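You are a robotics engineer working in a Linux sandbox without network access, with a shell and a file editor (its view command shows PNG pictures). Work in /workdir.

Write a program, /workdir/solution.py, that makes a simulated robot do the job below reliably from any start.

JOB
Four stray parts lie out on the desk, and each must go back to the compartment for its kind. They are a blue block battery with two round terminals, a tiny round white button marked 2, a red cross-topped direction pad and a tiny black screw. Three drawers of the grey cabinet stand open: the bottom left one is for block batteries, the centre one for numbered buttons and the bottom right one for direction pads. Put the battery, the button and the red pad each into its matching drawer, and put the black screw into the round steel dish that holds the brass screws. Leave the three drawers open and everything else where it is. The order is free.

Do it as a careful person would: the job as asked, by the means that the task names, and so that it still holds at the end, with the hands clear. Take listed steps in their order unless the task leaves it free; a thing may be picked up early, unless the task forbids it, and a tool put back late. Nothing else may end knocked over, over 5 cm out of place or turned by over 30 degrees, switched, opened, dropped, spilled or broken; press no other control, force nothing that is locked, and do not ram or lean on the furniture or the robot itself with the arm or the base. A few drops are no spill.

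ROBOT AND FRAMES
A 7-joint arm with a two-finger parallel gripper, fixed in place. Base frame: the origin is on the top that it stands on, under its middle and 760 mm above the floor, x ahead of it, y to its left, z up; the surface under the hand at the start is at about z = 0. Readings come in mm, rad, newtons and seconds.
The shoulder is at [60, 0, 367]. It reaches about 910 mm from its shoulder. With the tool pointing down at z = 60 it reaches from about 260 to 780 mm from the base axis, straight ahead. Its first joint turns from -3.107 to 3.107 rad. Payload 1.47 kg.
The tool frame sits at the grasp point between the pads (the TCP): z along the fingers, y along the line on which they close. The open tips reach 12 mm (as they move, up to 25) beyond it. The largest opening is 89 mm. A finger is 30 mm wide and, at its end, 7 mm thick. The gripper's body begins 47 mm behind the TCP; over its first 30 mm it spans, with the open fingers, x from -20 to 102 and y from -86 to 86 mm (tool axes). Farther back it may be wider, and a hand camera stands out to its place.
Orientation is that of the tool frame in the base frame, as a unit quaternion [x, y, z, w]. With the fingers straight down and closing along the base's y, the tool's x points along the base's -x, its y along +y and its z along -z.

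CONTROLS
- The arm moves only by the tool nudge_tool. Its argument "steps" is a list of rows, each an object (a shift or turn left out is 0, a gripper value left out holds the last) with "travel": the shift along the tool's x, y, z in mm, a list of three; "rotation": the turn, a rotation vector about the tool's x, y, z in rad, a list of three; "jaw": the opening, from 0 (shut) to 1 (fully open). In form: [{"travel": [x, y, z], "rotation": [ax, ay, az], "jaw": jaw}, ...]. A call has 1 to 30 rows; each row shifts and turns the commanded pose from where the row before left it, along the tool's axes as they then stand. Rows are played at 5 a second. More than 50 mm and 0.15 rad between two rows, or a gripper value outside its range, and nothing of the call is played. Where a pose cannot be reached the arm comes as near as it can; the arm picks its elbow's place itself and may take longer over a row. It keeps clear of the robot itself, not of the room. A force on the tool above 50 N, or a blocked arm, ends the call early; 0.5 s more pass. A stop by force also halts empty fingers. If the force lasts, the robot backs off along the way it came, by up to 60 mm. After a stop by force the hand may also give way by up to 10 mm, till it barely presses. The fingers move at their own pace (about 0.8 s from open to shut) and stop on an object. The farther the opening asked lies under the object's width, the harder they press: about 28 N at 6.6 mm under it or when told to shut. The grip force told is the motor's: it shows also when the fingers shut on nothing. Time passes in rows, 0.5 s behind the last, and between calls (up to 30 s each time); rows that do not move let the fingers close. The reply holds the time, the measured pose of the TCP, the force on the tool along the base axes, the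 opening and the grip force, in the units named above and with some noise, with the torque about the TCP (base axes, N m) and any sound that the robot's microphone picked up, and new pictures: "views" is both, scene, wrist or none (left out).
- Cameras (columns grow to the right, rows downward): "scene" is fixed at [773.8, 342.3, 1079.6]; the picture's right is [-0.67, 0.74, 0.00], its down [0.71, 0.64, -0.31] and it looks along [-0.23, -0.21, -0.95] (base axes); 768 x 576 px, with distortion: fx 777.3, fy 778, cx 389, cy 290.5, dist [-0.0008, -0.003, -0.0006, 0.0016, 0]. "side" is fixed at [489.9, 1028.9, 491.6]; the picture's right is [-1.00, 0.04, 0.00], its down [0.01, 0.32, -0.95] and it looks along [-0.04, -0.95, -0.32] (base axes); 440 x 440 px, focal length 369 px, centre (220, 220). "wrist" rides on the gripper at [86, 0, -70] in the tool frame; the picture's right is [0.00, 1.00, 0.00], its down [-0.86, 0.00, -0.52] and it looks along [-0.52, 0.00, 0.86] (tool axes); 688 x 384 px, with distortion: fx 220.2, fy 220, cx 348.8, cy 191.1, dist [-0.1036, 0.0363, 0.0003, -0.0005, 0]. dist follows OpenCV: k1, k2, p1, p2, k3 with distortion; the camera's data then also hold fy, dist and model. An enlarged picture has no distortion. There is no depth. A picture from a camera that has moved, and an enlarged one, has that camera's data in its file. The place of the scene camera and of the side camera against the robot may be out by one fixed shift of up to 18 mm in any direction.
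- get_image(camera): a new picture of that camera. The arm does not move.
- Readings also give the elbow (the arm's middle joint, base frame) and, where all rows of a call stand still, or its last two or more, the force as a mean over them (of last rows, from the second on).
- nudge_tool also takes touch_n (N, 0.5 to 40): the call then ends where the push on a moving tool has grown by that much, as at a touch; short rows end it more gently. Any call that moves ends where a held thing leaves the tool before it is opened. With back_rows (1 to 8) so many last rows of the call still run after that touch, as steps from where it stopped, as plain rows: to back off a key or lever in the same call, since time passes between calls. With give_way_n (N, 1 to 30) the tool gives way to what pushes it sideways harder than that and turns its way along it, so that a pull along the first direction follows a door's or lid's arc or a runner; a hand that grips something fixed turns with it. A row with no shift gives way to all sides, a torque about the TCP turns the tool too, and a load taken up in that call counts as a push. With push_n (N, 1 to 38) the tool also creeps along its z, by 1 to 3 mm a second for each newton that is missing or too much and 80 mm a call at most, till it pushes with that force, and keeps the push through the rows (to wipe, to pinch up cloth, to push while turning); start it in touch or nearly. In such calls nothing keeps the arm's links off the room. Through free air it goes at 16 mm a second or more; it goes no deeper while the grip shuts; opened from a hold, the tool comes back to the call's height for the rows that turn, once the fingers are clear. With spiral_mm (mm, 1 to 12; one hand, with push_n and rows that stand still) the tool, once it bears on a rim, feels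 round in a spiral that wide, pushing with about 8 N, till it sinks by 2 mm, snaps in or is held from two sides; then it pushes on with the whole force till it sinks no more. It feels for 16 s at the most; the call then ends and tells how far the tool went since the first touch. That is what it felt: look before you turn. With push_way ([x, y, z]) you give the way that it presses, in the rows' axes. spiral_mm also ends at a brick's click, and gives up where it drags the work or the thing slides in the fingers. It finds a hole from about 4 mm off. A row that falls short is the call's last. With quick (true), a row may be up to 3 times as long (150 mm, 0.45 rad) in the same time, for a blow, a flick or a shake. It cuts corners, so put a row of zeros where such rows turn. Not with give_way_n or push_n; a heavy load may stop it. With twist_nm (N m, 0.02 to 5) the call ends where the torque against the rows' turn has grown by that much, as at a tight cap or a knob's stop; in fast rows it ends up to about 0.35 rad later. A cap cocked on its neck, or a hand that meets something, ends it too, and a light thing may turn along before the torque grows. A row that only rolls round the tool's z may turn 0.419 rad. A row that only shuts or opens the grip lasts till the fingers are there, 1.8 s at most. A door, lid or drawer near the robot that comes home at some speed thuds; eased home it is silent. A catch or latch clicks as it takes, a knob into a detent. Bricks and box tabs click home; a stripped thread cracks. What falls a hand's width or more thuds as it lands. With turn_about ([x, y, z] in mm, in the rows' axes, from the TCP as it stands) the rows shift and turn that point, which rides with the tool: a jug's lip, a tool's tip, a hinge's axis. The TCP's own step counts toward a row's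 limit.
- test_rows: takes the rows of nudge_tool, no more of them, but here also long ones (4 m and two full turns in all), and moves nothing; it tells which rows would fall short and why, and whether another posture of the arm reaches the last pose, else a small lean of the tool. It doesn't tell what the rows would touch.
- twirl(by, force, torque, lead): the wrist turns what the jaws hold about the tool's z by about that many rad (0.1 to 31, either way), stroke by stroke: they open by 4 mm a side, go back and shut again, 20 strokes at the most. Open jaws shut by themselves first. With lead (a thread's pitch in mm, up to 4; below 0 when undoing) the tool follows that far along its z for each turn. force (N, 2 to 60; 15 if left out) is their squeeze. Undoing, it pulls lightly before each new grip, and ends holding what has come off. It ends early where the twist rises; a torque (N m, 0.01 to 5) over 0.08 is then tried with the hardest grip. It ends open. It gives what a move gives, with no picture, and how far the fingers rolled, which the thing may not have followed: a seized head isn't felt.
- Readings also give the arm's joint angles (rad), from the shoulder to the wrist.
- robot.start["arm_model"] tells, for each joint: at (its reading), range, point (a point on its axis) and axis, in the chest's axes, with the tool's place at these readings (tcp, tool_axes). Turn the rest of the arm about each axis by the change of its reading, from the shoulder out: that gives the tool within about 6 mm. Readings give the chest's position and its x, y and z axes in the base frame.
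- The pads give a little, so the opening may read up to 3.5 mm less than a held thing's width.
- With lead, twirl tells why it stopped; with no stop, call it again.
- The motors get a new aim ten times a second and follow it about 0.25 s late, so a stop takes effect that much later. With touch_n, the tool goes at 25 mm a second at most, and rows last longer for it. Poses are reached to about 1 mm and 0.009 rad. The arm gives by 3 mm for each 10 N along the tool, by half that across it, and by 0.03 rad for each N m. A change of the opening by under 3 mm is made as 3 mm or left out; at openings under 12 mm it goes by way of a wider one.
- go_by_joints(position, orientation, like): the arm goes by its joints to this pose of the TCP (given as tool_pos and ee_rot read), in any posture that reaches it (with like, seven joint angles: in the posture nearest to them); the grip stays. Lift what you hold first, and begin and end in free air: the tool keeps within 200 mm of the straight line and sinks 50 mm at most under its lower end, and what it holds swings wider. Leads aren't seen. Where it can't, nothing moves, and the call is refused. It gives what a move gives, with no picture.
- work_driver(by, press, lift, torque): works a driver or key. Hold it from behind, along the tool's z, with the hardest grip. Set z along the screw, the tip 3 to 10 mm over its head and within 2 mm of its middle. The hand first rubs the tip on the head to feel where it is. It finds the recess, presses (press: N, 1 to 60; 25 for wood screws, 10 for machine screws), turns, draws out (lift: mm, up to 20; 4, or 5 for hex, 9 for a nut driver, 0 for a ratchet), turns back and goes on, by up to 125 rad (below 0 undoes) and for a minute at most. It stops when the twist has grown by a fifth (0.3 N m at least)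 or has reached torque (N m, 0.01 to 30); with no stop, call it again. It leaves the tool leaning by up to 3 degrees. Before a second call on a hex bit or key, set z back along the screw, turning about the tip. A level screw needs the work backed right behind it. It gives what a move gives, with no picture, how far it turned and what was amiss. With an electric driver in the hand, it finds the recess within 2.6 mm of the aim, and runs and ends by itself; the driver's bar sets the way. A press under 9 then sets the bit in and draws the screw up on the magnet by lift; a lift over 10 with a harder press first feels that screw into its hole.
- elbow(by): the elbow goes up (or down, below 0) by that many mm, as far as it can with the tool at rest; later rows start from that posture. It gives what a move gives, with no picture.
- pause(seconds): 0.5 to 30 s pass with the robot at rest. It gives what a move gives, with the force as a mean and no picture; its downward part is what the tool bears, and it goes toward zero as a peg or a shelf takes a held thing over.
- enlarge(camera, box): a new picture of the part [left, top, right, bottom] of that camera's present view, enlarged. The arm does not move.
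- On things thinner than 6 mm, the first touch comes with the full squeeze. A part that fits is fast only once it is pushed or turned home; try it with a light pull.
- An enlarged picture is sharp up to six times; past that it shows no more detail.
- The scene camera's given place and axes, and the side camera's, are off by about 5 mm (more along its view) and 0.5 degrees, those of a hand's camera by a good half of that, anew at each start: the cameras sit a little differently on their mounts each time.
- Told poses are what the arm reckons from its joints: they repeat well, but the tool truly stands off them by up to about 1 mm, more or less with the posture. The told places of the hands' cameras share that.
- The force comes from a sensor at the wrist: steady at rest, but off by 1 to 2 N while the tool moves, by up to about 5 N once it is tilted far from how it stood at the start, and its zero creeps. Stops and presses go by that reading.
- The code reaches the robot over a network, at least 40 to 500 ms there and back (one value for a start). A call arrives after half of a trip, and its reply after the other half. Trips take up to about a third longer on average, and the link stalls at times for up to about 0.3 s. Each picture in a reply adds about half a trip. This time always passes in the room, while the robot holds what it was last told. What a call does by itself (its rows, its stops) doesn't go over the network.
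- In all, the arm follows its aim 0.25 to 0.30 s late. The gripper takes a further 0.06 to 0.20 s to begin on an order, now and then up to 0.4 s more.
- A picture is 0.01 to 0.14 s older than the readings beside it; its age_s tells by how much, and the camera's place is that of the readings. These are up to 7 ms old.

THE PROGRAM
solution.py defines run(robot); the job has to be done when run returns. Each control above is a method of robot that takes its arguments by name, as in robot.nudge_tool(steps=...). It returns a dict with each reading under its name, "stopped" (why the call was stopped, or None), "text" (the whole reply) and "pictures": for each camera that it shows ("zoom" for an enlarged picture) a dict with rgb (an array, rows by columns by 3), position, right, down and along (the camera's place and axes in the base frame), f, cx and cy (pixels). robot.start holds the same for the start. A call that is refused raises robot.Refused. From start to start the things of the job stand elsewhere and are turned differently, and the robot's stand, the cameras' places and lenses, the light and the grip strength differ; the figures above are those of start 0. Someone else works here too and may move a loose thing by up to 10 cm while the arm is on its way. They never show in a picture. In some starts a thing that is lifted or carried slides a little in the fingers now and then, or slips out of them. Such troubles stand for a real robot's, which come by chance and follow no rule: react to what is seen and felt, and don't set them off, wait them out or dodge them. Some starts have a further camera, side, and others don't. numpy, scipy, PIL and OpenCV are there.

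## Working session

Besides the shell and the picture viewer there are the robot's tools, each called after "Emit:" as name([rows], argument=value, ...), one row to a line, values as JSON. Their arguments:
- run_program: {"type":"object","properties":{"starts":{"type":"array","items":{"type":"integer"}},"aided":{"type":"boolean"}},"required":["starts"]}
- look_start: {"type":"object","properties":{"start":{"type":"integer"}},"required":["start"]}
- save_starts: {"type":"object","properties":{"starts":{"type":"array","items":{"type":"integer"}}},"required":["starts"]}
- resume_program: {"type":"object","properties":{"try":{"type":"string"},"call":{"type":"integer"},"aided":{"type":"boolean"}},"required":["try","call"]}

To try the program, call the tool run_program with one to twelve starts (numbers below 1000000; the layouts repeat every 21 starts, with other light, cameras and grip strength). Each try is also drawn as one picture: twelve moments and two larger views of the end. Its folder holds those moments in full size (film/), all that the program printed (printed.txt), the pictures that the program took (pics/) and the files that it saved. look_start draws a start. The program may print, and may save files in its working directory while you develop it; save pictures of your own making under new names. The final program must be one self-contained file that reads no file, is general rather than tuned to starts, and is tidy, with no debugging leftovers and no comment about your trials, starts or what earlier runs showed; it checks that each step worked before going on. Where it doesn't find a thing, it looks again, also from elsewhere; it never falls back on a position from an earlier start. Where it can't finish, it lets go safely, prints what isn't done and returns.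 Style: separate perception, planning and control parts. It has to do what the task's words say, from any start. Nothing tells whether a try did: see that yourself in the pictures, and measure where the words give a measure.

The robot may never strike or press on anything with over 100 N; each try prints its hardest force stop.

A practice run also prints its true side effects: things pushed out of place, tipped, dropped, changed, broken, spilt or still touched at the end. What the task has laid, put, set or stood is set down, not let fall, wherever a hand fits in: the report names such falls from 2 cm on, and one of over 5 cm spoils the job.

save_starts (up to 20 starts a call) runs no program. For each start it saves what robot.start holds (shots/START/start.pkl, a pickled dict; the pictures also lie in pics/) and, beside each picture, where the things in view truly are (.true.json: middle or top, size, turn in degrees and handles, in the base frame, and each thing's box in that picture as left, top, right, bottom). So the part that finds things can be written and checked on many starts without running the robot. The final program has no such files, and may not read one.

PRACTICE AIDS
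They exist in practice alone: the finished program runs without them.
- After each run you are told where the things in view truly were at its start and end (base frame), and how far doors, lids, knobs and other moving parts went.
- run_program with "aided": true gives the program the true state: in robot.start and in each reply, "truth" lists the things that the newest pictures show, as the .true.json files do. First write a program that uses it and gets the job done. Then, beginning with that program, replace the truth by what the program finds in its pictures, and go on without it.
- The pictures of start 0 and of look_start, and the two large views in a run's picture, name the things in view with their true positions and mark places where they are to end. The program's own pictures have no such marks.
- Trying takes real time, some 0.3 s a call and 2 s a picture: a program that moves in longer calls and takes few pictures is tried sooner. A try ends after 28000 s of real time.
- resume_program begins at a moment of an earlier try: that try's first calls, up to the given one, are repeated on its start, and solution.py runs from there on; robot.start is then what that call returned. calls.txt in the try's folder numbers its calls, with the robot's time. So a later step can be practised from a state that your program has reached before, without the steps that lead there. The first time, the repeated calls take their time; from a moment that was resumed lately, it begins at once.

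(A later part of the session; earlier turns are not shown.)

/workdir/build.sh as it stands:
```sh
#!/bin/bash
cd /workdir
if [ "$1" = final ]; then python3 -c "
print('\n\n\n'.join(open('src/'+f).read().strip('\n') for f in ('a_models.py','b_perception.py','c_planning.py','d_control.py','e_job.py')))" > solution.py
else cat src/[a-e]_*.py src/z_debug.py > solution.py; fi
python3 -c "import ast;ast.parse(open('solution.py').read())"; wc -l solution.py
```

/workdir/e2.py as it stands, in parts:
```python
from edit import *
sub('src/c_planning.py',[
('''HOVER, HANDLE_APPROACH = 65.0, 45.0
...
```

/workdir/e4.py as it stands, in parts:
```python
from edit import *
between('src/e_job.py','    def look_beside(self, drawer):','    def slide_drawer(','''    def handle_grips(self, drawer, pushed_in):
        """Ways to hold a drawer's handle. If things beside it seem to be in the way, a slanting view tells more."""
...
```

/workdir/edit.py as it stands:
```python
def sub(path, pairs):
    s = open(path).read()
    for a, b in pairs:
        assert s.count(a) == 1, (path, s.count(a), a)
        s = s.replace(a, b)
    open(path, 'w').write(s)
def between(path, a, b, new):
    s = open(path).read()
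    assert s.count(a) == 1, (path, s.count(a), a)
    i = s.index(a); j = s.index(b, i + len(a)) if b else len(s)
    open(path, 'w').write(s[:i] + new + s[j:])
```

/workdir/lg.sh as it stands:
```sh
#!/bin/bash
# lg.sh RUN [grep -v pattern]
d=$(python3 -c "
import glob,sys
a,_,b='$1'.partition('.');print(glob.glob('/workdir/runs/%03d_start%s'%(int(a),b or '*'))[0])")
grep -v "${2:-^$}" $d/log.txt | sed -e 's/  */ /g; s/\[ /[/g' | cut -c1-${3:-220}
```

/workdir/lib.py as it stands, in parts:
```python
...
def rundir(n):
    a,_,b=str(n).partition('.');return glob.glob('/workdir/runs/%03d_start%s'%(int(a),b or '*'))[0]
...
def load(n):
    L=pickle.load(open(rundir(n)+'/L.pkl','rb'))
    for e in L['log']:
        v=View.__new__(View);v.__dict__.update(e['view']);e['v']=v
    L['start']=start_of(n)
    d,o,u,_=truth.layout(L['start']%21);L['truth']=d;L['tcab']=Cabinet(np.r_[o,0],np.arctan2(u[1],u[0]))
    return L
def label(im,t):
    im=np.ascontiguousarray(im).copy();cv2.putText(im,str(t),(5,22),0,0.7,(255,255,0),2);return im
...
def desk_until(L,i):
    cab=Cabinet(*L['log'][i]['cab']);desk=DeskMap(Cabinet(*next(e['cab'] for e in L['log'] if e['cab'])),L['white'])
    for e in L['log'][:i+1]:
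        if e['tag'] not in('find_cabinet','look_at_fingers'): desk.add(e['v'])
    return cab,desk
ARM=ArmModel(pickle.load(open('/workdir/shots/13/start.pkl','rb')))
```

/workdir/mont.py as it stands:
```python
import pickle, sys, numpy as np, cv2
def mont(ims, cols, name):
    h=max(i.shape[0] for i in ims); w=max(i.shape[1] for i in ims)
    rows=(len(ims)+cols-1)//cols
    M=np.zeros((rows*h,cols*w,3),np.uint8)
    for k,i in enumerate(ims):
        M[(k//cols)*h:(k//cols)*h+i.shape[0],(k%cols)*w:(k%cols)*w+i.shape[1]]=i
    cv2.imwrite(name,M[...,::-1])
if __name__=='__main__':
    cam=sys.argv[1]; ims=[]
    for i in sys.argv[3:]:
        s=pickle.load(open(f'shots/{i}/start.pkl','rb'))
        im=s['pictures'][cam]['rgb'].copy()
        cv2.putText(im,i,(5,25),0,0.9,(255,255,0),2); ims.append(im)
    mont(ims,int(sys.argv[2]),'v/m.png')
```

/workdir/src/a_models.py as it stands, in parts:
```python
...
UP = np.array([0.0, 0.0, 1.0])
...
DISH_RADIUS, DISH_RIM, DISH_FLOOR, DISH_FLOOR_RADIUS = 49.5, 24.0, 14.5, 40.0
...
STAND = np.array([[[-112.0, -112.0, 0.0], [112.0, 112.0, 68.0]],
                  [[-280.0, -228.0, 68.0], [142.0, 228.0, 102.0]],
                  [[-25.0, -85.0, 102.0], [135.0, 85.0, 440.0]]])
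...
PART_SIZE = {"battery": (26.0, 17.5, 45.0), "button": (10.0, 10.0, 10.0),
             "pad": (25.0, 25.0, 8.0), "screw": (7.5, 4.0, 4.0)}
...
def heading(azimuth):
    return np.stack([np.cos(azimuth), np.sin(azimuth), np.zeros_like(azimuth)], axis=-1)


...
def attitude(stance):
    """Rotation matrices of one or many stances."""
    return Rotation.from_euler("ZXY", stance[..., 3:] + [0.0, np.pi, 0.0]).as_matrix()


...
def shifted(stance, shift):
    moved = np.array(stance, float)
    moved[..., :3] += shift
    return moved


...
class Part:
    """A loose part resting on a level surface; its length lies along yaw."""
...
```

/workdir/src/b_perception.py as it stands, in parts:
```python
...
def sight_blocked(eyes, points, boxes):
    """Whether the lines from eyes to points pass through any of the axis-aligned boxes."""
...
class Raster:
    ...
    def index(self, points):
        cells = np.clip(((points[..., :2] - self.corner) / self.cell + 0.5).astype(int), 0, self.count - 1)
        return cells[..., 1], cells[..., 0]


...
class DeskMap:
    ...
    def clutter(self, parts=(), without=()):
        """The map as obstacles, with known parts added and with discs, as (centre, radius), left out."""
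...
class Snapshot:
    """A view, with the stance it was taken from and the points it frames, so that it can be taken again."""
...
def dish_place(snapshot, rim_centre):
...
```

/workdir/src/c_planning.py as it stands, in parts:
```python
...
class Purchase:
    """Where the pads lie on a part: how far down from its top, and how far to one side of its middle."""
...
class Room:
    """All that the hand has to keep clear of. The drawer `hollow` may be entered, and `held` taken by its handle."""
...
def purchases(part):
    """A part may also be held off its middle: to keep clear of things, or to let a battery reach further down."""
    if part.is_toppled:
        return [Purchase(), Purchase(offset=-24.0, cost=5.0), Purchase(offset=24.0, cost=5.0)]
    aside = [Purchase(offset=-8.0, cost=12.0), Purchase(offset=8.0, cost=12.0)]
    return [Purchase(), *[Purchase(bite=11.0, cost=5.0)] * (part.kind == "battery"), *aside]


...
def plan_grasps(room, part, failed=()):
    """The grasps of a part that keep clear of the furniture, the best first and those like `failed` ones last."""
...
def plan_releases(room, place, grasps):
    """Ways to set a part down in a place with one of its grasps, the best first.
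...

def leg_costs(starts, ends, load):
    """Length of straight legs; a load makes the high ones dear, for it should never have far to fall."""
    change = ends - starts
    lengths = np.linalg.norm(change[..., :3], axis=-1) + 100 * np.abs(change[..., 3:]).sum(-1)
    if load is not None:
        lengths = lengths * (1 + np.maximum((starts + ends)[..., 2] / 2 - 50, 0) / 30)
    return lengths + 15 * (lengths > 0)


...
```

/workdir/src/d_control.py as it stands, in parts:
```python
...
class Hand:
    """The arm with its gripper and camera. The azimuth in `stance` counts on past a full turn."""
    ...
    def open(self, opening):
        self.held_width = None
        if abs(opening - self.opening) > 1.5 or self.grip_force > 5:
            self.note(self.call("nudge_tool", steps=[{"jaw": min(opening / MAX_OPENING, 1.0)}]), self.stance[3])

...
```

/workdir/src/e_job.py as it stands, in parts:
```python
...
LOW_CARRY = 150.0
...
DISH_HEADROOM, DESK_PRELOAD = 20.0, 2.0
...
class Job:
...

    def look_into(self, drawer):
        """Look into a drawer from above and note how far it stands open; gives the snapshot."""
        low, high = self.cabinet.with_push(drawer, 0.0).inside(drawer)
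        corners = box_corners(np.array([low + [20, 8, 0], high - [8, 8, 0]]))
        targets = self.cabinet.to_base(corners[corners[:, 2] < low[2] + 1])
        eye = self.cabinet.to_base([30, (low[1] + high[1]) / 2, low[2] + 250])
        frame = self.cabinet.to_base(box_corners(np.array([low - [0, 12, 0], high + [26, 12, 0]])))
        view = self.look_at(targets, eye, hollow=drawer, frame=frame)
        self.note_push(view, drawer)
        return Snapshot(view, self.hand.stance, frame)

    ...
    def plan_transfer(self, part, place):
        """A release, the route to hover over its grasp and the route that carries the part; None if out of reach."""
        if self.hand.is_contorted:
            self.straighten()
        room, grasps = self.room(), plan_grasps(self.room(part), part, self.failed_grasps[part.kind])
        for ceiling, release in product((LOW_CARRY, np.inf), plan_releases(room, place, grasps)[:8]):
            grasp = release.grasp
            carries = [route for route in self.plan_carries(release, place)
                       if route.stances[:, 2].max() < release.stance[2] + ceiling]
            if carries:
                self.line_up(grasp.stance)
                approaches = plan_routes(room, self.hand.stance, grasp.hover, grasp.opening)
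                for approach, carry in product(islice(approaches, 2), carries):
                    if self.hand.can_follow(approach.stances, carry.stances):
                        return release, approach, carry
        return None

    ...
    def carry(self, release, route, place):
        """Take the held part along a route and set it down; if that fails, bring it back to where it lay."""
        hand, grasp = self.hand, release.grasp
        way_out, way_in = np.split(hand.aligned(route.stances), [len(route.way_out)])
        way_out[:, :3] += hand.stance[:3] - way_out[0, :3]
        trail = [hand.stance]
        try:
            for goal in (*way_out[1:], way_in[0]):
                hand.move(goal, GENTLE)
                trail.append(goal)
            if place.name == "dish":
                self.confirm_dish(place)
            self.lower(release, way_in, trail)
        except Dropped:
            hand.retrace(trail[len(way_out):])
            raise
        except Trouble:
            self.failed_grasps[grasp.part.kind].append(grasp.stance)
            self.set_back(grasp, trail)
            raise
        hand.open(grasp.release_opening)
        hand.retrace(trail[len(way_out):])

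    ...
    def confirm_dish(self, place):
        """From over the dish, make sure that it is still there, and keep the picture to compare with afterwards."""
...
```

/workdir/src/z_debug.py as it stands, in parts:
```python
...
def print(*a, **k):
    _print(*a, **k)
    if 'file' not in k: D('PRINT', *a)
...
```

Emit:
run_program(starts=[63,64,65,66,67,68,69,70])

```text
start 63: the program ran to its end; ended at 554 s after 222 calls; force stops 0; side effects: none; picture: runs/035_start63/film.png
truly, at the start (base frame, mm): block battery middle [570.0, 397.0, 24.0], turned 11.0 degrees; bottom left spares cabinet drawer inside top [864.0, 198.0, 12.0], turned -135.0 degrees; face button middle [454.0, 144.0, 5.0], turned 61.0 degrees; middle middle spares cabinet drawer inside top [782.0, 116.0, 89.0], turned -135.0 degrees; red direction pad middle [591.0, 93.0, 4.0], turned -26.0 degrees; bottom right spares cabinet drawer inside top [700.0, 34.0, 12.0], turned -135.0 degrees; screw dish middle [245.0, 188.0, 12.0], turned 125.0 degrees; soda crystals tub middle [536.0, -281.0, 664.0], turned -135.0 degrees; isopropyl alcohol spray trigger middle [552.0, -260.0, 180.0], turned to -0.0 degrees (shut 0.0, open 20.0); lid middle [536.0, -281.0, 716.0], turned -135.0 degrees; wireless mouse box middle [387.0, -430.0, 705.0], turned -135.0 degrees; left trigger middle [322.0, -231.0, 40.0], turned to -0.0 degrees (shut 0.0, open 18.0); isopropyl alcohol spray middle [574.0, -281.0, 112.0], turned -45.0 degrees; controller rear shell middle [404.0, -209.0, 12.0], turned -93.0 degrees; pad tester plug middle [578.0, -395.0, 140.0], turned -135.0 degrees; opened game controller middle [261.0, -221.0, 32.0], turned -152.0 degrees
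truly, at the end (base frame, mm): block battery middle [820.0, 230.0, 36.0], turned -156.0 degrees; bottom left spares cabinet drawer inside top [864.0, 198.0, 12.0], turned -135.0 degrees; middle middle spares cabinet drawer inside top [782.0, 116.0, 89.0], turned -135.0 degrees; red direction pad middle [687.0, 40.0, 16.0], turned -176.0 degrees; bottom right spares cabinet drawer inside top [700.0, 34.0, 12.0], turned -135.0 degrees; small screw middle [245.0, 194.0, 16.0], turned 24.0 degrees; screw dish middle [245.0, 188.0, 12.0], turned 125.0 degrees; brass screw middle [255.0, 192.0, 16.0], turned 59.0 degrees; brass screw middle [246.0, 207.0, 16.0], turned -51.0 degrees; brass screw middle [232.0, 182.0, 16.0], turned 179.0 degrees; white cell pack middle [511.0, 57.0, 5.0], turned -132.0 degrees; repair card middle [431.0, 460.0, 0.0], turned -135.0 degrees; blue pry tool middle [362.0, -121.0, 4.0], turned -128.0 degrees; blue cell pack middle [544.0, 30.0, 5.0], turned -140.0 degrees; silver-faced rumble motor middle [268.0, -171.0, 12.0], turned -139.0 degrees; pouch battery middle [242.0, -179.0, 13.0], turned -107.0 degrees
truly, parts that move: isopropyl alcohol spray trigger turns from 0 (shut) to 20 (open) degrees: -0 at the start, -0 to -0 on the way, -0 at the end; left trigger turns from 0 (shut) to 18 (open) degrees: -0 at the start, -0 to -0 on the way, -0 at the end; right trigger turns from 0 (shut) to 18 (open) degrees: -0 at the start, -0 to -0 on the way, -0 at the end; charge key slides from 0 (shut) to 2 (open) mm: -0 at the start, -0 to -0 on the way, -0 at the end; store key slides from 0 (shut) to 2 (open) mm: -0 at the start, -0 to -0 on the way, -0 at the end; top right spares cabinet drawer slides from 0 (shut) to 125 (open) mm: 0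 at the start, 0 to 0 on the way, 0 at the end; middle middle spares cabinet drawer slides from 0 (shut) to 125 (open) mm: 120 at the start, 120 to 120 on the way, 120 at the end; bottom left spares cabinet drawer slides from 0 (shut) to 125 (open) mm: 120 at the start, 120 to 120.1 on the way, 120.1 at the end
battery: put away
button: put away
pad: the fingers closed to 0.0 mm instead of 25 mm
pad: put away
screw: the part slipped out of the fingers
screw: put away
all four parts are put away
cpu 92

start 64: the program ran to its end; ended at 347 s after 161 calls; force stops 0; side effects: none; picture: runs/035_start64/film.png
truly, at the start (base frame, mm): block battery middle [609.0, 420.0, 24.0], turned 47.0 degrees; bottom left spares cabinet drawer inside top [829.0, 162.0, 12.0], turned -135.0 degrees; middle middle spares cabinet drawer inside top [747.0, 80.0, 89.0], turned -135.0 degrees; red direction pad middle [489.0, 96.0, 4.0], turned 9.0 degrees; bottom right spares cabinet drawer inside top [665.0, -2.0, 12.0], turned -135.0 degrees; screw dish middle [189.0, 158.0, 12.0], turned -23.0 degrees; isopropyl alcohol spray trigger middle [517.0, -295.0, 180.0], turned to -0.0 degrees (shut 0.0, open 20.0); soda crystals tub middle [501.0, -317.0, 664.0], turned -135.0 degrees; left trigger middle [287.0, -266.0, 40.0], turned to -0.0 degrees (shut 0.0, open 18.0); opened game controller middle [226.0, -256.0, 32.0], turned -152.0 degrees; controller rear shell middle [369.0, -244.0, 12.0], turned -93.0 degrees; blue pry tool middle [326.0, -156.0, 4.0], turned -128.0 degrees; silver-faced rumble motor middle [233.0, -207.0, 12.0], turned -139.0 degrees; isopropyl alcohol spray middle [539.0, -317.0, 112.0], turned -45.0 degrees; right trigger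 middle [202.0, -311.0, 40.0], turned to -0.0 degrees (shut 0.0, open 18.0); pad tester plug middle [543.0, -430.0, 140.0], turned -135.0 degrees
truly, at the end (base frame, mm): block battery middle [790.0, 168.0, 36.0], turned 148.0 degrees; bottom left spares cabinet drawer inside top [829.0, 163.0, 12.0], turned -135.0 degrees; face button middle [721.0, 108.0, 94.0], turned 138.0 degrees; middle middle spares cabinet drawer inside top [747.0, 80.0, 89.0], turned -135.0 degrees; red direction pad middle [663.0, -13.0, 16.0], turned 116.0 degrees; bottom right spares cabinet drawer inside top [665.0, -2.0, 12.0], turned -135.0 degrees; small screw middle [198.0, 163.0, 16.0], turned -126.0 degrees; screw dish middle [189.0, 158.0, 12.0], turned -23.0 degrees; brass screw middle [197.0, 170.0, 16.0], turned 31.0 degrees; brass screw middle [181.0, 174.0, 16.0], turned -39.0 degrees; brass screw middle [183.0, 150.0, 16.0], turned -89.0 degrees; brass screw middle [198.0, 141.0, 16.0], turned 161.0 degrees; white cell pack middle [476.0, 22.0, 5.0], turned -132.0 degrees; repair card middle [396.0, 424.0, 0.0], turned -135.0 degrees; blue pry tool middle [326.0, -156.0, 4.0], turned -128.0 degrees; blue cell pack middle [508.0, -5.0, 5.0], turned -140.0 degrees
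truly, parts that move: isopropyl alcohol spray trigger turns from 0 (shut) to 20 (open) degrees: -0 at the start, -0 to -0 on the way, -0 at the end; left trigger turns from 0 (shut) to 18 (open) degrees: -0 at the start, -0 to -0 on the way, -0 at the end; right trigger turns from 0 (shut) to 18 (open) degrees: -0 at the start, -0 to -0 on the way, -0 at the end; top right spares cabinet drawer slides from 0 (shut) to 125 (open) mm: 0 at the start, 0 to 0 on the way, 0 at the end; bottom right spares cabinet drawer slides from 0 (shut) to 125 (open) mm: 120 at the start, 120 to 120 on the way, 120 at the end; charge key slides from 0 (shut) to 2 (open) mm: -0 at the start, -0 to -0 on the way, -0 at the end; middle middle spares cabinet drawer slides from 0 (shut) to 125 (open) mm: 120 at the start, 120 to 120 on the way, 120 at the end; bottom left spares cabinet drawer slides from 0 (shut) to 125 (open) mm: 120 at the start, 120 to 120.4 on the way, 120.4 at the end
battery: put away
button: put away
pad: put away
screw: put away
all four parts are put away
cpu 78

start 65: the program ran to its end; ended at 365 s after 164 calls; force stops 0; side effects: none; picture: runs/035_start65/film.png
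truly, at the start (base frame, mm): block battery middle [508.0, 274.0, 24.0], turned 33.0 degrees; bottom left spares cabinet drawer inside top [794.0, 198.0, 12.0], turned -135.0 degrees; face button middle [380.0, 235.0, 5.0], turned 30.0 degrees; middle middle spares cabinet drawer inside top [712.0, 116.0, 89.0], turned -135.0 degrees; red direction pad middle [466.0, 185.0, 4.0], turned 152.0 degrees; bottom right spares cabinet drawer inside top [630.0, 34.0, 12.0], turned -135.0 degrees; screw dish middle [320.0, 128.0, 12.0], turned 2.0 degrees
truly, at the end (base frame, mm): block battery middle [749.0, 202.0, 36.0], turned 44.0 degrees; bottom left spares cabinet drawer inside top [794.0, 198.0, 12.0], turned -135.0 degrees; face button middle [694.0, 134.0, 94.0], turned 112.0 degrees; middle middle spares cabinet drawer inside top [712.0, 116.0, 89.0], turned -135.0 degrees; red direction pad middle [612.0, 54.0, 17.0], turned -128.0 degrees; bottom right spares cabinet drawer inside top [630.0, 34.0, 12.0], turned -135.0 degrees; small screw middle [313.0, 124.0, 16.0], turned -100.0 degrees; screw dish middle [320.0, 128.0, 12.0], turned 2.0 degrees; brass screw middle [318.0, 117.0, 16.0], turned -65.0 degrees; brass screw middle [322.0, 141.0, 16.0], turned 55.0 degrees; brass screw middle [335.0, 116.0, 16.0], turned -175.0 degrees; white cell pack middle [441.0, 57.0, 5.0], turned -132.0 degrees; blue cell pack middle [473.0, 31.0, 5.0], turned -140.0 degrees; black cell pack middle [506.0, 4.0, 5.0], turned -129.0 degrees; blue pry tool middle [291.0, -121.0, 4.0], turned -128.0 degrees; black direction pad middle [617.0, 78.0, 16.0], turned -135.0 degrees
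truly, parts that move: top right spares cabinet drawer slides from 0 (shut) to 125 (open) mm: 0 at the start, 0 to 0 on the way, 0 at the end; bottom right spares cabinet drawer slides from 0 (shut) to 125 (open) mm: 120 at the start, 120 to 120 on the way, 120 at the end; isopropyl alcohol spray trigger turns from 0 (shut) to 20 (open) degrees: -0 at the start, -0 to -0 on the way, -0 at the end; middle middle spares cabinet drawer slides from 0 (shut) to 125 (open) mm: 120 at the start, 120 to 120 on the way, 120 at the end; bottom left spares cabinet drawer slides from 0 (shut) to 125 (open) mm: 120 at the start, 119.9 to 120 on the way, 119.9 at the end; charge key slides from 0 (shut) to 2 (open) mm: -0 at the start, -0 to -0 on the way, -0 at the end; store key slides from 0 (shut) to 2 (open) mm: -0 at the start, -0 to -0 on the way, -0 at the end; top left spares cabinet drawer slides from 0 (shut) to 125 (open) mm: 0 at the start, 0 to 0 on the way, 0 at the end
battery: put away
button: put away
pad: put away
screw: put away
all four parts are put away
cpu 71

start 66: the program ran to its end; ended at 665 s after 298 calls; force stops 0; side effects: none; picture: runs/035_start66/film.png
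truly, at the start (base frame, mm): block battery middle [510.0, 392.0, 24.0], turned -146.0 degrees; bottom left spares cabinet drawer inside top [794.0, 198.0, 12.0], turned -135.0 degrees; face button middle [491.0, 272.0, 5.0], turned 60.0 degrees; middle middle spares cabinet drawer inside top [712.0, 116.0, 89.0], turned -135.0 degrees; red direction pad middle [408.0, 110.0, 4.0], turned -49.0 degrees; bottom right spares cabinet drawer inside top [630.0, 34.0, 12.0], turned -135.0 degrees; screw dish middle [168.0, 189.0, 12.0], turned 47.0 degrees; repair card middle [361.0, 460.0, 0.0], turned -135.0 degrees; rubber stamp middle [474.0, 573.0, 39.0], turned -135.0 degrees; open ink pad middle [530.0, 488.0, 6.0], turned -135.0 degrees
truly, at the end (base frame, mm): block battery middle [761.0, 218.0, 25.0], turned -49.0 degrees; bottom left spares cabinet drawer inside top [793.0, 199.0, 12.0], turned -135.0 degrees; face button middle [696.0, 133.0, 94.0], turned 143.0 degrees; middle middle spares cabinet drawer inside top [712.0, 116.0, 89.0], turned -135.0 degrees; red direction pad middle [612.0, 45.0, 16.0], turned 51.0 degrees; bottom right spares cabinet drawer inside top [630.0, 34.0, 12.0], turned -135.0 degrees; small screw middle [170.0, 194.0, 16.0], turned -94.0 degrees; screw dish middle [168.0, 189.0, 12.0], turned 47.0 degrees; brass screw middle [150.0, 186.0, 16.0], turned 31.0 degrees; brass screw middle [159.0, 200.0, 16.0], turned 101.0 degrees; brass screw middle [173.0, 180.0, 16.0], turned -19.0 degrees; brass screw middle [187.0, 191.0, 16.0], turned -129.0 degrees; repair card middle [361.0, 460.0, 0.0], turned -135.0 degrees; white cell pack middle [441.0, 57.0, 5.0], turned -132.0 degrees; blue pry tool middle [291.0, -121.0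, 4.0], turned -128.0 degrees; silver-faced rumble motor middle [198.0, -171.0, 12.0], turned -139.0 degrees
truly, parts that move: top right spares cabinet drawer slides from 0 (shut) to 125 (open) mm: 0 at the start, 0 to 0 on the way, 0 at the end; bottom right spares cabinet drawer slides from 0 (shut) to 125 (open) mm: 120 at the start, 120 to 120 on the way, 120 at the end; middle middle spares cabinet drawer slides from 0 (shut) to 125 (open) mm: 120 at the start, 120 to 120 on the way, 120 at the end; isopropyl alcohol spray trigger turns from 0 (shut) to 20 (open) degrees: -0 at the start, -0 to -0 on the way, -0 at the end; bottom left spares cabinet drawer slides from 0 (shut) to 125 (open) mm: 120 at the start, 120 to 121.6 on the way, 121.6 at the end; top left spares cabinet drawer slides from 0 (shut) to 125 (open) mm: 0 at the start, 0 to 0 on the way, 0 at the end; left trigger turns from 0 (shut) to 18 (open) degrees: -0 at the start, -0 to -0 on the way, -0 at the end; charge key slides from 0 (shut) to 2 (open) mm: -0 at the start, -0 to -0 on the way, -0 at the end
battery: the part slipped out of the fingers
battery: put away
button: put away
pad: the fingers closed to 0.0 mm instead of 25 mm
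pad: the part slipped out of the fingers
pad: the part slipped out of the fingers
pad: put away
screw: the dish is not where it was
screw: the part slipped out of the fingers
screw: put away
all four parts are put away
cpu 136

start 67: the program ran to its end; ended at 349 s after 161 calls; force stops 0; side effects: none; picture: runs/035_start67/film.png
truly, at the start (base frame, mm): block battery middle [711.0, 412.0, 24.0], turned 114.0 degrees; bottom left spares cabinet drawer inside top [829.0, 233.0, 12.0], turned -135.0 degrees; face button middle [482.0, 294.0, 5.0], turned 41.0 degrees; middle middle spares cabinet drawer inside top [747.0, 151.0, 89.0], turned -135.0 degrees; red direction pad middle [543.0, 133.0, 4.0], turned 136.0 degrees; bottom right spares cabinet drawer inside top [665.0, 69.0, 12.0], turned -135.0 degrees; screw dish middle [156.0, 243.0, 12.0], turned 25.0 degrees
truly, at the end (base frame, mm): block battery middle [792.0, 236.0, 36.0], turned 131.0 degrees; bottom left spares cabinet drawer inside top [829.0, 233.0, 12.0], turned -135.0 degrees; face button middle [721.0, 182.0, 94.0], turned 142.0 degrees; middle middle spares cabinet drawer inside top [747.0, 151.0, 89.0], turned -135.0 degrees; red direction pad middle [647.0, 83.0, 16.0], turned -56.0 degrees; bottom right spares cabinet drawer inside top [665.0, 69.0, 12.0], turned -135.0 degrees; small screw middle [166.0, 243.0, 16.0], turned 127.0 degrees; screw dish middle [156.0, 243.0, 12.0], turned 25.0 degrees; brass screw middle [175.0, 237.0, 16.0], turned -152.0 degrees; brass screw middle [158.0, 232.0, 16.0], turned -42.0 degrees; brass screw middle [153.0, 256.0, 16.0], turned 78.0 degrees
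truly, parts that move: isopropyl alcohol spray trigger turns from 0 (shut) to 20 (open) degrees: -0 at the start, -0 to -0 on the way, -0 at the end; top right spares cabinet drawer slides from 0 (shut) to 125 (open) mm: 0 at the start, 0 to 0 on the way, 0 at the end; charge key slides from 0 (shut) to 2 (open) mm: -0 at the start, -0 to -0 on the way, -0 at the end; bottom right spares cabinet drawer slides from 0 (shut) to 125 (open) mm: 120 at the start, 120 to 120 on the way, 120 at the end; store key slides from 0 (shut) to 2 (open) mm: -0 at the start, -0 to -0 on the way, -0 at the end; middle middle spares cabinet drawer slides from 0 (shut) to 125 (open) mm: 120 at the start, 120 to 120 on the way, 120 at the end; bottom left spares cabinet drawer slides from 0 (shut) to 125 (open) mm: 120 at the start, 120 to 120.4 on the way, 120.4 at the end; top middle spares cabinet drawer slides from 0 (shut) to 125 (open) mm: 0 at the start, 0 to 0 on the way, 0 at the end
battery: put away
button: put away
pad: put away
screw: put away
all four parts are put away
cpu 64

start 68: the program ran to its end; ended at 434 s after 184 calls; force stops 0; side effects: none; picture: runs/035_start68/film.png
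truly, at the start (base frame, mm): block battery middle [686.0, 334.0, 24.0], turned 120.0 degrees; bottom left spares cabinet drawer inside top [864.0, 198.0, 12.0], turned -135.0 degrees; face button middle [608.0, 233.0, 5.0], turned 153.0 degrees; middle middle spares cabinet drawer inside top [782.0, 116.0, 89.0], turned -135.0 degrees; red direction pad middle [596.0, 134.0, 4.0], turned -30.0 degrees; bottom right spares cabinet drawer inside top [700.0, 34.0, 12.0], turned -135.0 degrees; screw dish middle [279.0, 255.0, 12.0], turned -19.0 degrees; white cell pack middle [511.0, 57.0, 5.0], turned -132.0 degrees; blue cell pack middle [544.0, 31.0, 5.0], turned -140.0 degrees; face button middle [770.0, 160.0, 94.0], turned -135.0 degrees; middle middle spares cabinet drawer middle [781.0, 117.0, 107.0], slid to 120.0 (shut 0.0, open 125.0); face button middle [767.0, 100.0, 94.0], turned -135.0 degrees; black cell pack middle [576.0, 4.0, 5.0], turned -129.0 degrees
truly, at the end (base frame, mm): block battery middle [818.0, 217.0, 36.0], turned 125.0 degrees; bottom left spares cabinet drawer inside top [863.0, 200.0, 12.0], turned -135.0 degrees; face button middle [751.0, 145.0, 94.0], turned -138.0 degrees; middle middle spares cabinet drawer inside top [782.0, 116.0, 89.0], turned -135.0 degrees; red direction pad middle [680.0, 53.0, 16.0], turned 99.0 degrees; bottom right spares cabinet drawer inside top [700.0, 34.0, 12.0], turned -135.0 degrees; small screw middle [274.0, 252.0, 16.0], turned -112.0 degrees; screw dish middle [279.0, 255.0, 12.0], turned -19.0 degrees; brass screw middle [272.0, 245.0, 16.0], turned -84.0 degrees; brass screw middle [285.0, 266.0, 16.0], turned 35.0 degrees; brass screw middle [269.0, 270.0, 16.0], turned -35.0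 degrees; brass screw middle [289.0, 238.0, 16.0], turned 165.0 degrees; repair card middle [431.0, 460.0, 0.0], turned -135.0 degrees; white cell pack middle [511.0, 57.0, 5.0], turned -132.0 degrees; blue cell pack middle [544.0, 31.0, 5.0], turned -140.0 degrees; blue pry tool middle [362.0, -121.0, 4.0], turned -128.0 degrees
truly, parts that move: middle middle spares cabinet drawer slides from 0 (shut) to 125 (open) mm: 120 at the start, 120 to 120 on the way, 120 at the end; isopropyl alcohol spray trigger turns from 0 (shut) to 20 (open) degrees: -0 at the start, -0 to -0 on the way, -0 at the end; charge key slides from 0 (shut) to 2 (open) mm: -0 at the start, -0 to -0 on the way, -0 at the end; top right spares cabinet drawer slides from 0 (shut) to 125 (open) mm: 0 at the start, 0 to 0 on the way, 0 at the end; bottom right spares cabinet drawer slides from 0 (shut) to 125 (open) mm: 120 at the start, 120 to 120 on the way, 120 at the end; store key slides from 0 (shut) to 2 (open) mm: -0 at the start, -0 to -0 on the way, -0 at the end; bottom left spares cabinet drawer slides from 0 (shut) to 125 (open) mm: 120 at the start, 120 to 122.6 on the way, 122.6 at the end; left trigger turns from 0 (shut) to 18 (open) degrees: -0 at the start, -0 to -0 on the way, -0 at the end
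battery: it cannot be carried straight from where it lies
battery: put away
button: put away
pad: put away
screw: put away
all four parts are put away
cpu 89

start 69: the program ran to its end; ended at 385 s after 159 calls; force stops 0; side effects: none; picture: runs/035_start69/film.png
truly, at the start (base frame, mm): block battery middle [568.0, 275.0, 24.0], turned -129.0 degrees; face button middle [462.0, 267.0, 5.0], turned -27.0 degrees; red direction pad middle [525.0, 135.0, 4.0], turned -140.0 degrees; bottom right spares cabinet drawer inside top [700.0, 34.0, 12.0], turned -135.0 degrees; screw dish middle [421.0, 166.0, 12.0], turned 147.0 degrees; white cell pack middle [511.0, 57.0, 5.0], turned -132.0 degrees; blue cell pack middle [544.0, 31.0, 5.0], turned -140.0 degrees; black cell pack middle [576.0, 4.0, 5.0], turned -129.0 degrees
truly, at the end (base frame, mm): block battery middle [822.0, 228.0, 36.0], turned -139.0 degrees; face button middle [752.0, 146.0, 94.0], turned 55.0 degrees; red direction pad middle [705.0, 18.0, 16.0], turned 9.0 degrees; small screw middle [422.0, 165.0, 16.0], turned -178.0 degrees; screw dish middle [421.0, 166.0, 12.0], turned 147.0 degrees; brass screw middle [429.0, 173.0, 16.0], turned 81.0 degrees; brass screw middle [412.0, 156.0, 16.0], turned -159.0 degrees; brass screw middle [416.0, 184.0, 16.0], turned -29.0 degrees; white cell pack middle [511.0, 57.0, 5.0], turned -132.0 degrees; blue cell pack middle [544.0, 31.0, 5.0], turned -140.0 degrees; black cell pack middle [576.0, 4.0, 5.0], turned -129.0 degrees; repair card middle [431.0, 460.0, 0.0], turned -135.0 degrees; blue pry tool middle [362.0, -121.0, 4.0], turned -128.0 degrees; bottom right spares cabinet drawer middle [699.0,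 35.0, 30.0], slid to 120.0 (shut 0.0, open 125.0); charge key middle [552.0, -150.0, 27.0], slid to -0.0 (shut 0.0, open 2.0); middle middle spares cabinet drawer middle [781.0, 117.0, 107.0], slid to 120.0 (shut 0.0, open 125.0)
truly, parts that move: isopropyl alcohol spray trigger turns from 0 (shut) to 20 (open) degrees: -0 at the start, -0 to -0 on the way, -0 at the end; charge key slides from 0 (shut) to 2 (open) mm: -0 at the start, -0 to -0 on the way, -0 at the end; top right spares cabinet drawer slides from 0 (shut) to 125 (open) mm: 0 at the start, 0 to 0 on the way, 0 at the end; store key slides from 0 (shut) to 2 (open) mm: -0 at the start, -0 to -0 on the way, -0 at the end; bottom right spares cabinet drawer slides from 0 (shut) to 125 (open) mm: 120 at the start, 120 to 120 on the way, 120 at the end; middle middle spares cabinet drawer slides from 0 (shut) to 125 (open) mm: 120 at the start, 120 to 120 on the way, 120 at the end; bottom left spares cabinet drawer slides from 0 (shut) to 125 (open) mm: 120 at the start, 120 to 120.9 on the way, 120.9 at the end; top left spares cabinet drawer slides from 0 (shut) to 125 (open) mm: 0 at the start, 0 to 0 on the way, 0 at the end
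battery: put away
button: put away
pad: put away
screw: put away
all four parts are put away
cpu 67

start 70: the program ran to its end; ended at 352 s after 152 calls; force stops 0; side effects: none; picture: runs/035_start70/film.png
truly, at the start (base frame, mm): block battery middle [675.0, 339.0, 24.0], turned -19.0 degrees; bottom left spares cabinet drawer inside top [794.0, 198.0, 12.0], turned -135.0 degrees; face button middle [380.0, 178.0, 5.0], turned -121.0 degrees; middle middle spares cabinet drawer inside top [712.0, 116.0, 89.0], turned -135.0 degrees; red direction pad middle [496.0, 168.0, 4.0], turned 90.0 degrees; bottom right spares cabinet drawer inside top [630.0, 34.0, 12.0], turned -135.0 degrees; screw dish middle [221.0, 192.0, 12.0], turned 99.0 degrees; soda crystals tub middle [465.0, -281.0, 664.0], turned -135.0 degrees; isopropyl alcohol spray trigger middle [482.0, -260.0, 180.0], turned to -0.0 degrees (shut 0.0, open 20.0); lid middle [465.0, -281.0, 716.0], turned -135.0 degrees; isopropyl alcohol spray middle [504.0, -281.0, 112.0], turned -45.0 degrees; top right spares cabinet drawer middle [713.0, -50.0, 184.0], slid to 0.0 (shut 0.0, open 125.0); charge key middle [481.0, -150.0, 27.0], slid to -0.0 (shut 0.0, open 2.0); cell charger plug middle [642.0, -260.0, 140.0], turned -135.0 degrees; wireless mouse box middle [317.0, -430.0, 705.0], turned -135.0 degrees; store key middle [500.0, -169.0, 27.0], slid to -0.0 (shut 0.0, open 2.0)
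truly, at the end (base frame, mm): block battery middle [757.0, 200.0, 36.0], turned -40.0 degrees; bottom left spares cabinet drawer inside top [793.0, 198.0, 12.0], turned -135.0 degrees; face button middle [691.0, 147.0, 94.0], turned -23.0 degrees; middle middle spares cabinet drawer inside top [712.0, 116.0, 89.0], turned -135.0 degrees; red direction pad middle [614.0, 50.0, 16.0], turned 161.0 degrees; bottom right spares cabinet drawer inside top [630.0, 34.0, 12.0], turned -135.0 degrees; small screw middle [223.0, 182.0, 16.0], turned -39.0 degrees; screw dish middle [221.0, 192.0, 12.0], turned 99.0 degrees; brass screw middle [232.0, 191.0, 16.0], turned 33.0 degrees; brass screw middle [208.0, 192.0, 16.0], turned 153.0 degrees; brass screw middle [231.0, 208.0, 16.0], turned -77.0 degrees; white cell pack middle [441.0, 57.0, 5.0], turned -132.0 degrees; blue cell pack middle [473.0, 31.0, 5.0], turned -140.0 degrees; repair card middle [361.0, 460.0, 0.0], turned -135.0 degrees; blue pry tool middle [291.0, -121.0, 4.0], turned -128.0 degrees; black cell pack middle [506.0, 4.0, 5.0], turned -129.0 degrees
truly, parts that move: isopropyl alcohol spray trigger turns from 0 (shut) to 20 (open) degrees: -0 at the start, -0 to -0 on the way, -0 at the end; top right spares cabinet drawer slides from 0 (shut) to 125 (open) mm: 0 at the start, 0 to 0 on the way, 0 at the end; charge key slides from 0 (shut) to 2 (open) mm: -0 at the start, -0 to -0 on the way, -0 at the end; store key slides from 0 (shut) to 2 (open) mm: -0 at the start, -0 to -0 on the way, -0 at the end; bottom right spares cabinet drawer slides from 0 (shut) to 125 (open) mm: 120 at the start, 120 to 120 on the way, 120 at the end; middle middle spares cabinet drawer slides from 0 (shut) to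 125 (open) mm: 120 at the start, 120 to 120 on the way, 120 at the end; bottom left spares cabinet drawer slides from 0 (shut) to 125 (open) mm: 120 at the start, 120 to 120.4 on the way, 120.4 at the end; top left spares cabinet drawer slides from 0 (shut) to 125 (open) mm: 0 at the start, 0 to 0 on the way, 0 at the end
battery: put away
button: put away
pad: put away
screw: put away
all four parts are put away
cpu 70
```

```bash
cd /workdir && ./lg.sh 35.66 '^    #' 150 | sed -n '/PRINT pad: put away/,$p' | grep -E "dish|PRINT|newcomer" | head -20; cat > t66.py <<'EOF'
from lib import *
import re
ims=[]
for n in sys.argv[1:]:
    L=load(n);txt=open(rundir(n)+'/log.txt').read();i=int(re.findall(r'LOOK (\d+) retake',txt[:txt.index('PRINT button: put away')])[-1])
    j=max(k for k in range(i) if L['log'][k]['tag']=='look_into')
    ims+=[label(np.clip(255*(L['log'][k]['v'].rgb/255.)**0.7,0,255).astype(np.uint8),f'{n} {k}') for k in(j,i)]
L=load('35.66');ims+=[label(e['v'].rgb,f'66 {i}') for i,e in enumerate(L['log']) if e['tag']=='confirm_dish'][:2]
mont(ims,2,'v/m.png')
im=cv2.imread('v/m.png');cv2.imwrite('v/m.png',cv2.resize(im,None,fx=.75,fy=.75,interpolation=cv2.INTER_AREA))
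EOF
python3 t66.py 34.60 34.76 35.63
```

```text
PRINT pad: put away
LOOK 43 inspect_dish f 376 eye [428. 322. 242.] [-39. -18. 9.]
 measure_dish [0.70, [172.1 189.8 24. ]] 0.1s
LOOK 46 confirm_dish f 362 eye [492. 389. 139.] [184. 0. 0.]
 measure_dish [0.00, [168.6 170.3 24. ]] 0.1s
PRINT screw: the dish is not where it was
LOOK 47 inspect_dish f 372 eye [428. 318. 238.] [-41. -15. 9.]
 measure_dish [0.71, [170.6 188.3 24. ]] 0.1s
LOOK 50 confirm_dish f 434 eye [371. 259. 140.] [-1. -0. 0.]
 measure_dish [0.62, [173.1 190.8 24. ]] 0.1s
PRINT screw: the part slipped out of the fingers
 newcomer_area 1.75 0.1s
 newcomer_area 22.25 0.1s
PRINT screw: put away
PRINT all four parts are put away
```

View /workdir/v/m.png

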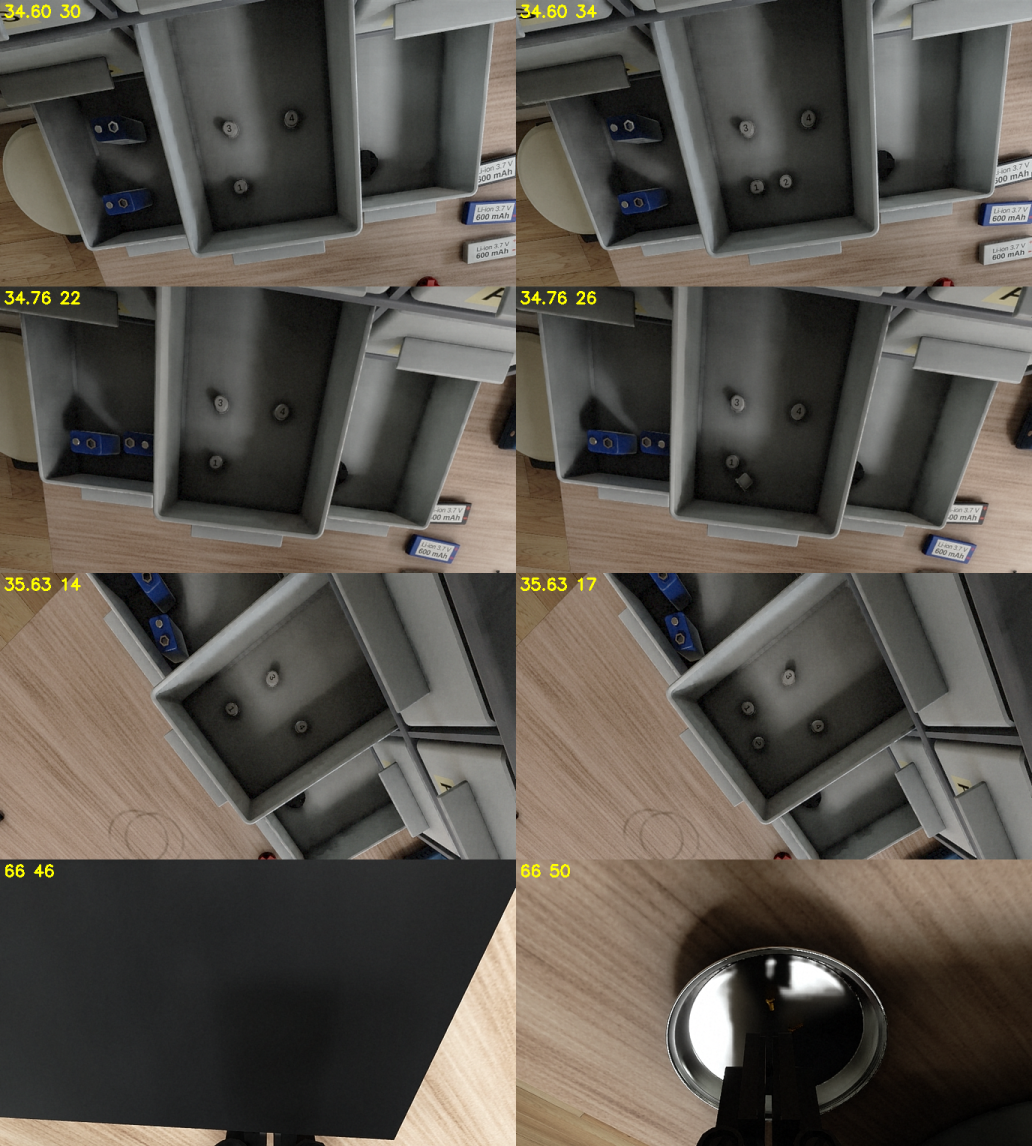

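```bash
cd /workdir && python3 - <<'EOF'
from edit import *
sub('src/c_planning.py',[('''def leg_costs(starts, ends, load):
''','''def hidden_share(lens, stance, centre):
    """How much of a dish's outline around a centre the robot's stand hides from the hand's camera at a stance."""
    outline = centre + DISH_FLOOR_RADIUS * heading(np.arange(16) * np.pi / 8)
    return sight_blocked(stance[:3] + attitude(stance) @ lens.position, outline, STAND).mean()


def leg_costs(starts, ends, load):
''')])
sub('src/e_job.py',[('''        for ceiling, release in product((LOW_CARRY, np.inf), plan_releases(room, place, grasps)[:8]):
''','''        releases = plan_releases(room, place, grasps)
        if place.name == "dish":
            releases.sort(key=lambda release: release.cost + 40 * hidden_share(
                self.hand.lens, shifted(release.stance, DISH_HEADROOM * UP), place.centre))
        for ceiling, release in product((LOW_CARRY, np.inf), releases[:8]):
'''),
('''            if place.name == "dish":
                self.confirm_dish(place)
''','''            if place.name == "dish" and hidden_share(hand.lens, hand.stance, place.centre) < 0.6:
                self.confirm_dish(place)
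''')])
EOF
./build.sh; awk 'length>120' src/[a-e]*.py; cat > t67.py <<'EOF'
from lib import *
hand=Hand(type('R',(),{'start':pickle.load(open('shots/13/start.pkl','rb'))})())
import re
for n in('35.66','35.67','34.77','34.75','35.64'):
    L=load(n);log=L['log'];txt=open(rundir(n)+'/log.txt').read()
    j=[i for i,e in enumerate(log) if e['tag']=='inspect_dish'][-1]
    c=np.array(re.search(r'LOOK %d .*\n.*measure_dish \[[\d.]+, \[(.*?)\]'%j,txt).group(1).split(),float)
    place=dish_place(Snapshot(log[j]['v'],None,None),c);cab,desk=desk_until(L,j)
    m=re.findall(r'look_again Part\(screw \[(.*?)\] yaw (\d+)',txt)[0]
    part=Part('screw',np.r_[np.array(m[0].split(),float),2],np.radians(float(m[1])),PART_SIZE['screw'])
    room=Room(ARM,cab,(desk.clutter([],[(part.centre,10)]),))
    rs=plan_releases(room,place,plan_grasps(room,part))
    h=lambda r:hidden_share(hand.lens,shifted(r.stance,20*UP),place.centre)
    print(n,c,[(round(r.cost),round(float(h(r)),1)) for r in rs[:4]],[(round(r.cost),round(float(h(r)),1)) for r in sorted(rs,key=lambda r:r.cost+40*h(r))[:4]],[float(hidden_share(hand.lens,e['stance'],place.centre)) for e in log if e['tag']=='confirm_dish'])
EOF
python3 t67.py
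```

```text
2215 solution.py
35.66 [170.6 188.3  24. ] [(8, 0.0), (8, 1.0), (9, 1.0), (10, 0.0)] [(8, 0.0), (10, 0.0), (10, 0.0), (10, 0.0)] [1.0, 0.0]
35.67 [157.4 238.2  24. ] [(33, 0.0), (33, 0.0), (33, 0.0), (33, 0.0)] [(33, 0.0), (33, 0.0), (33, 0.0), (33, 0.0)] [0.0]
34.77 [177.7 136.4  24. ] [(9, 0.0), (10, 0.0), (10, 1.0), (10, 0.0)] [(9, 0.0), (10, 0.0), (10, 0.0), (10, 0.0)] [0.0]
34.75 [  64.3 -248.6   24. ] [(10, 0.0), (12, 0.0), (13, 0.0), (14, 0.0)] [(10, 0.0), (12, 0.0), (13, 0.0), (14, 0.0)] [0.0]
35.64 [191.2 159.7  24. ] [(8, 0.0), (8, 0.6), (8, 0.7), (8, 0.0)] [(8, 0.0), (8, 0.0), (8, 0.0), (8, 0.0)] [0.0]
```

```bash
cd /workdir && python3 - <<'EOF'
from edit import *
sub('src/c_planning.py',[('''    aside = [Purchase(offset=-8.0, cost=12.0), Purchase(offset=8.0, cost=12.0)]
    return [Purchase(), *[Purchase(bite=11.0, cost=5.0)] * (part.kind == "battery"), *aside]
''','''    shallow = [Purchase(bite=11.0, cost=5.0)] if part.kind == "battery" else []
    return [Purchase(), *shallow, Purchase(offset=-8.0, cost=12.0), Purchase(offset=8.0, cost=12.0)]
''')])
EOF
./build.sh final; awk 'length>120' solution.py; grep -nE "pickle|open\(.*['\"]|truth|debug|TODO|start [0-9]|run [0-9]|trial[^_s]|layout" solution.py; python3 - <<'EOF'
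import ast,re,collections
s=open('/workdir/solution.py').read();t=ast.parse(s)
names=collections.Counter(re.findall(r'[A-Za-z_]\w*',s))
defs=[n.name for n in ast.walk(t) if isinstance(n,(ast.FunctionDef,ast.ClassDef))]+[x.id for n in t.body if isinstance(n,ast.Assign) for tg in n.targets for x in ast.walk(tg) if isinstance(x,ast.Name)]+[a.asname or a.name for n in t.body if isinstance(n,(ast.Import,ast.ImportFrom)) for a in n.names]
print('unused:',[d for d in defs if names[d]<2])
EOF
md5sum solution.py; cp solution.py final_candidate1.py
```

```text
2156 solution.py
unused: []
24d3c1243fabe83d37088132f44fdc91  solution.py
```

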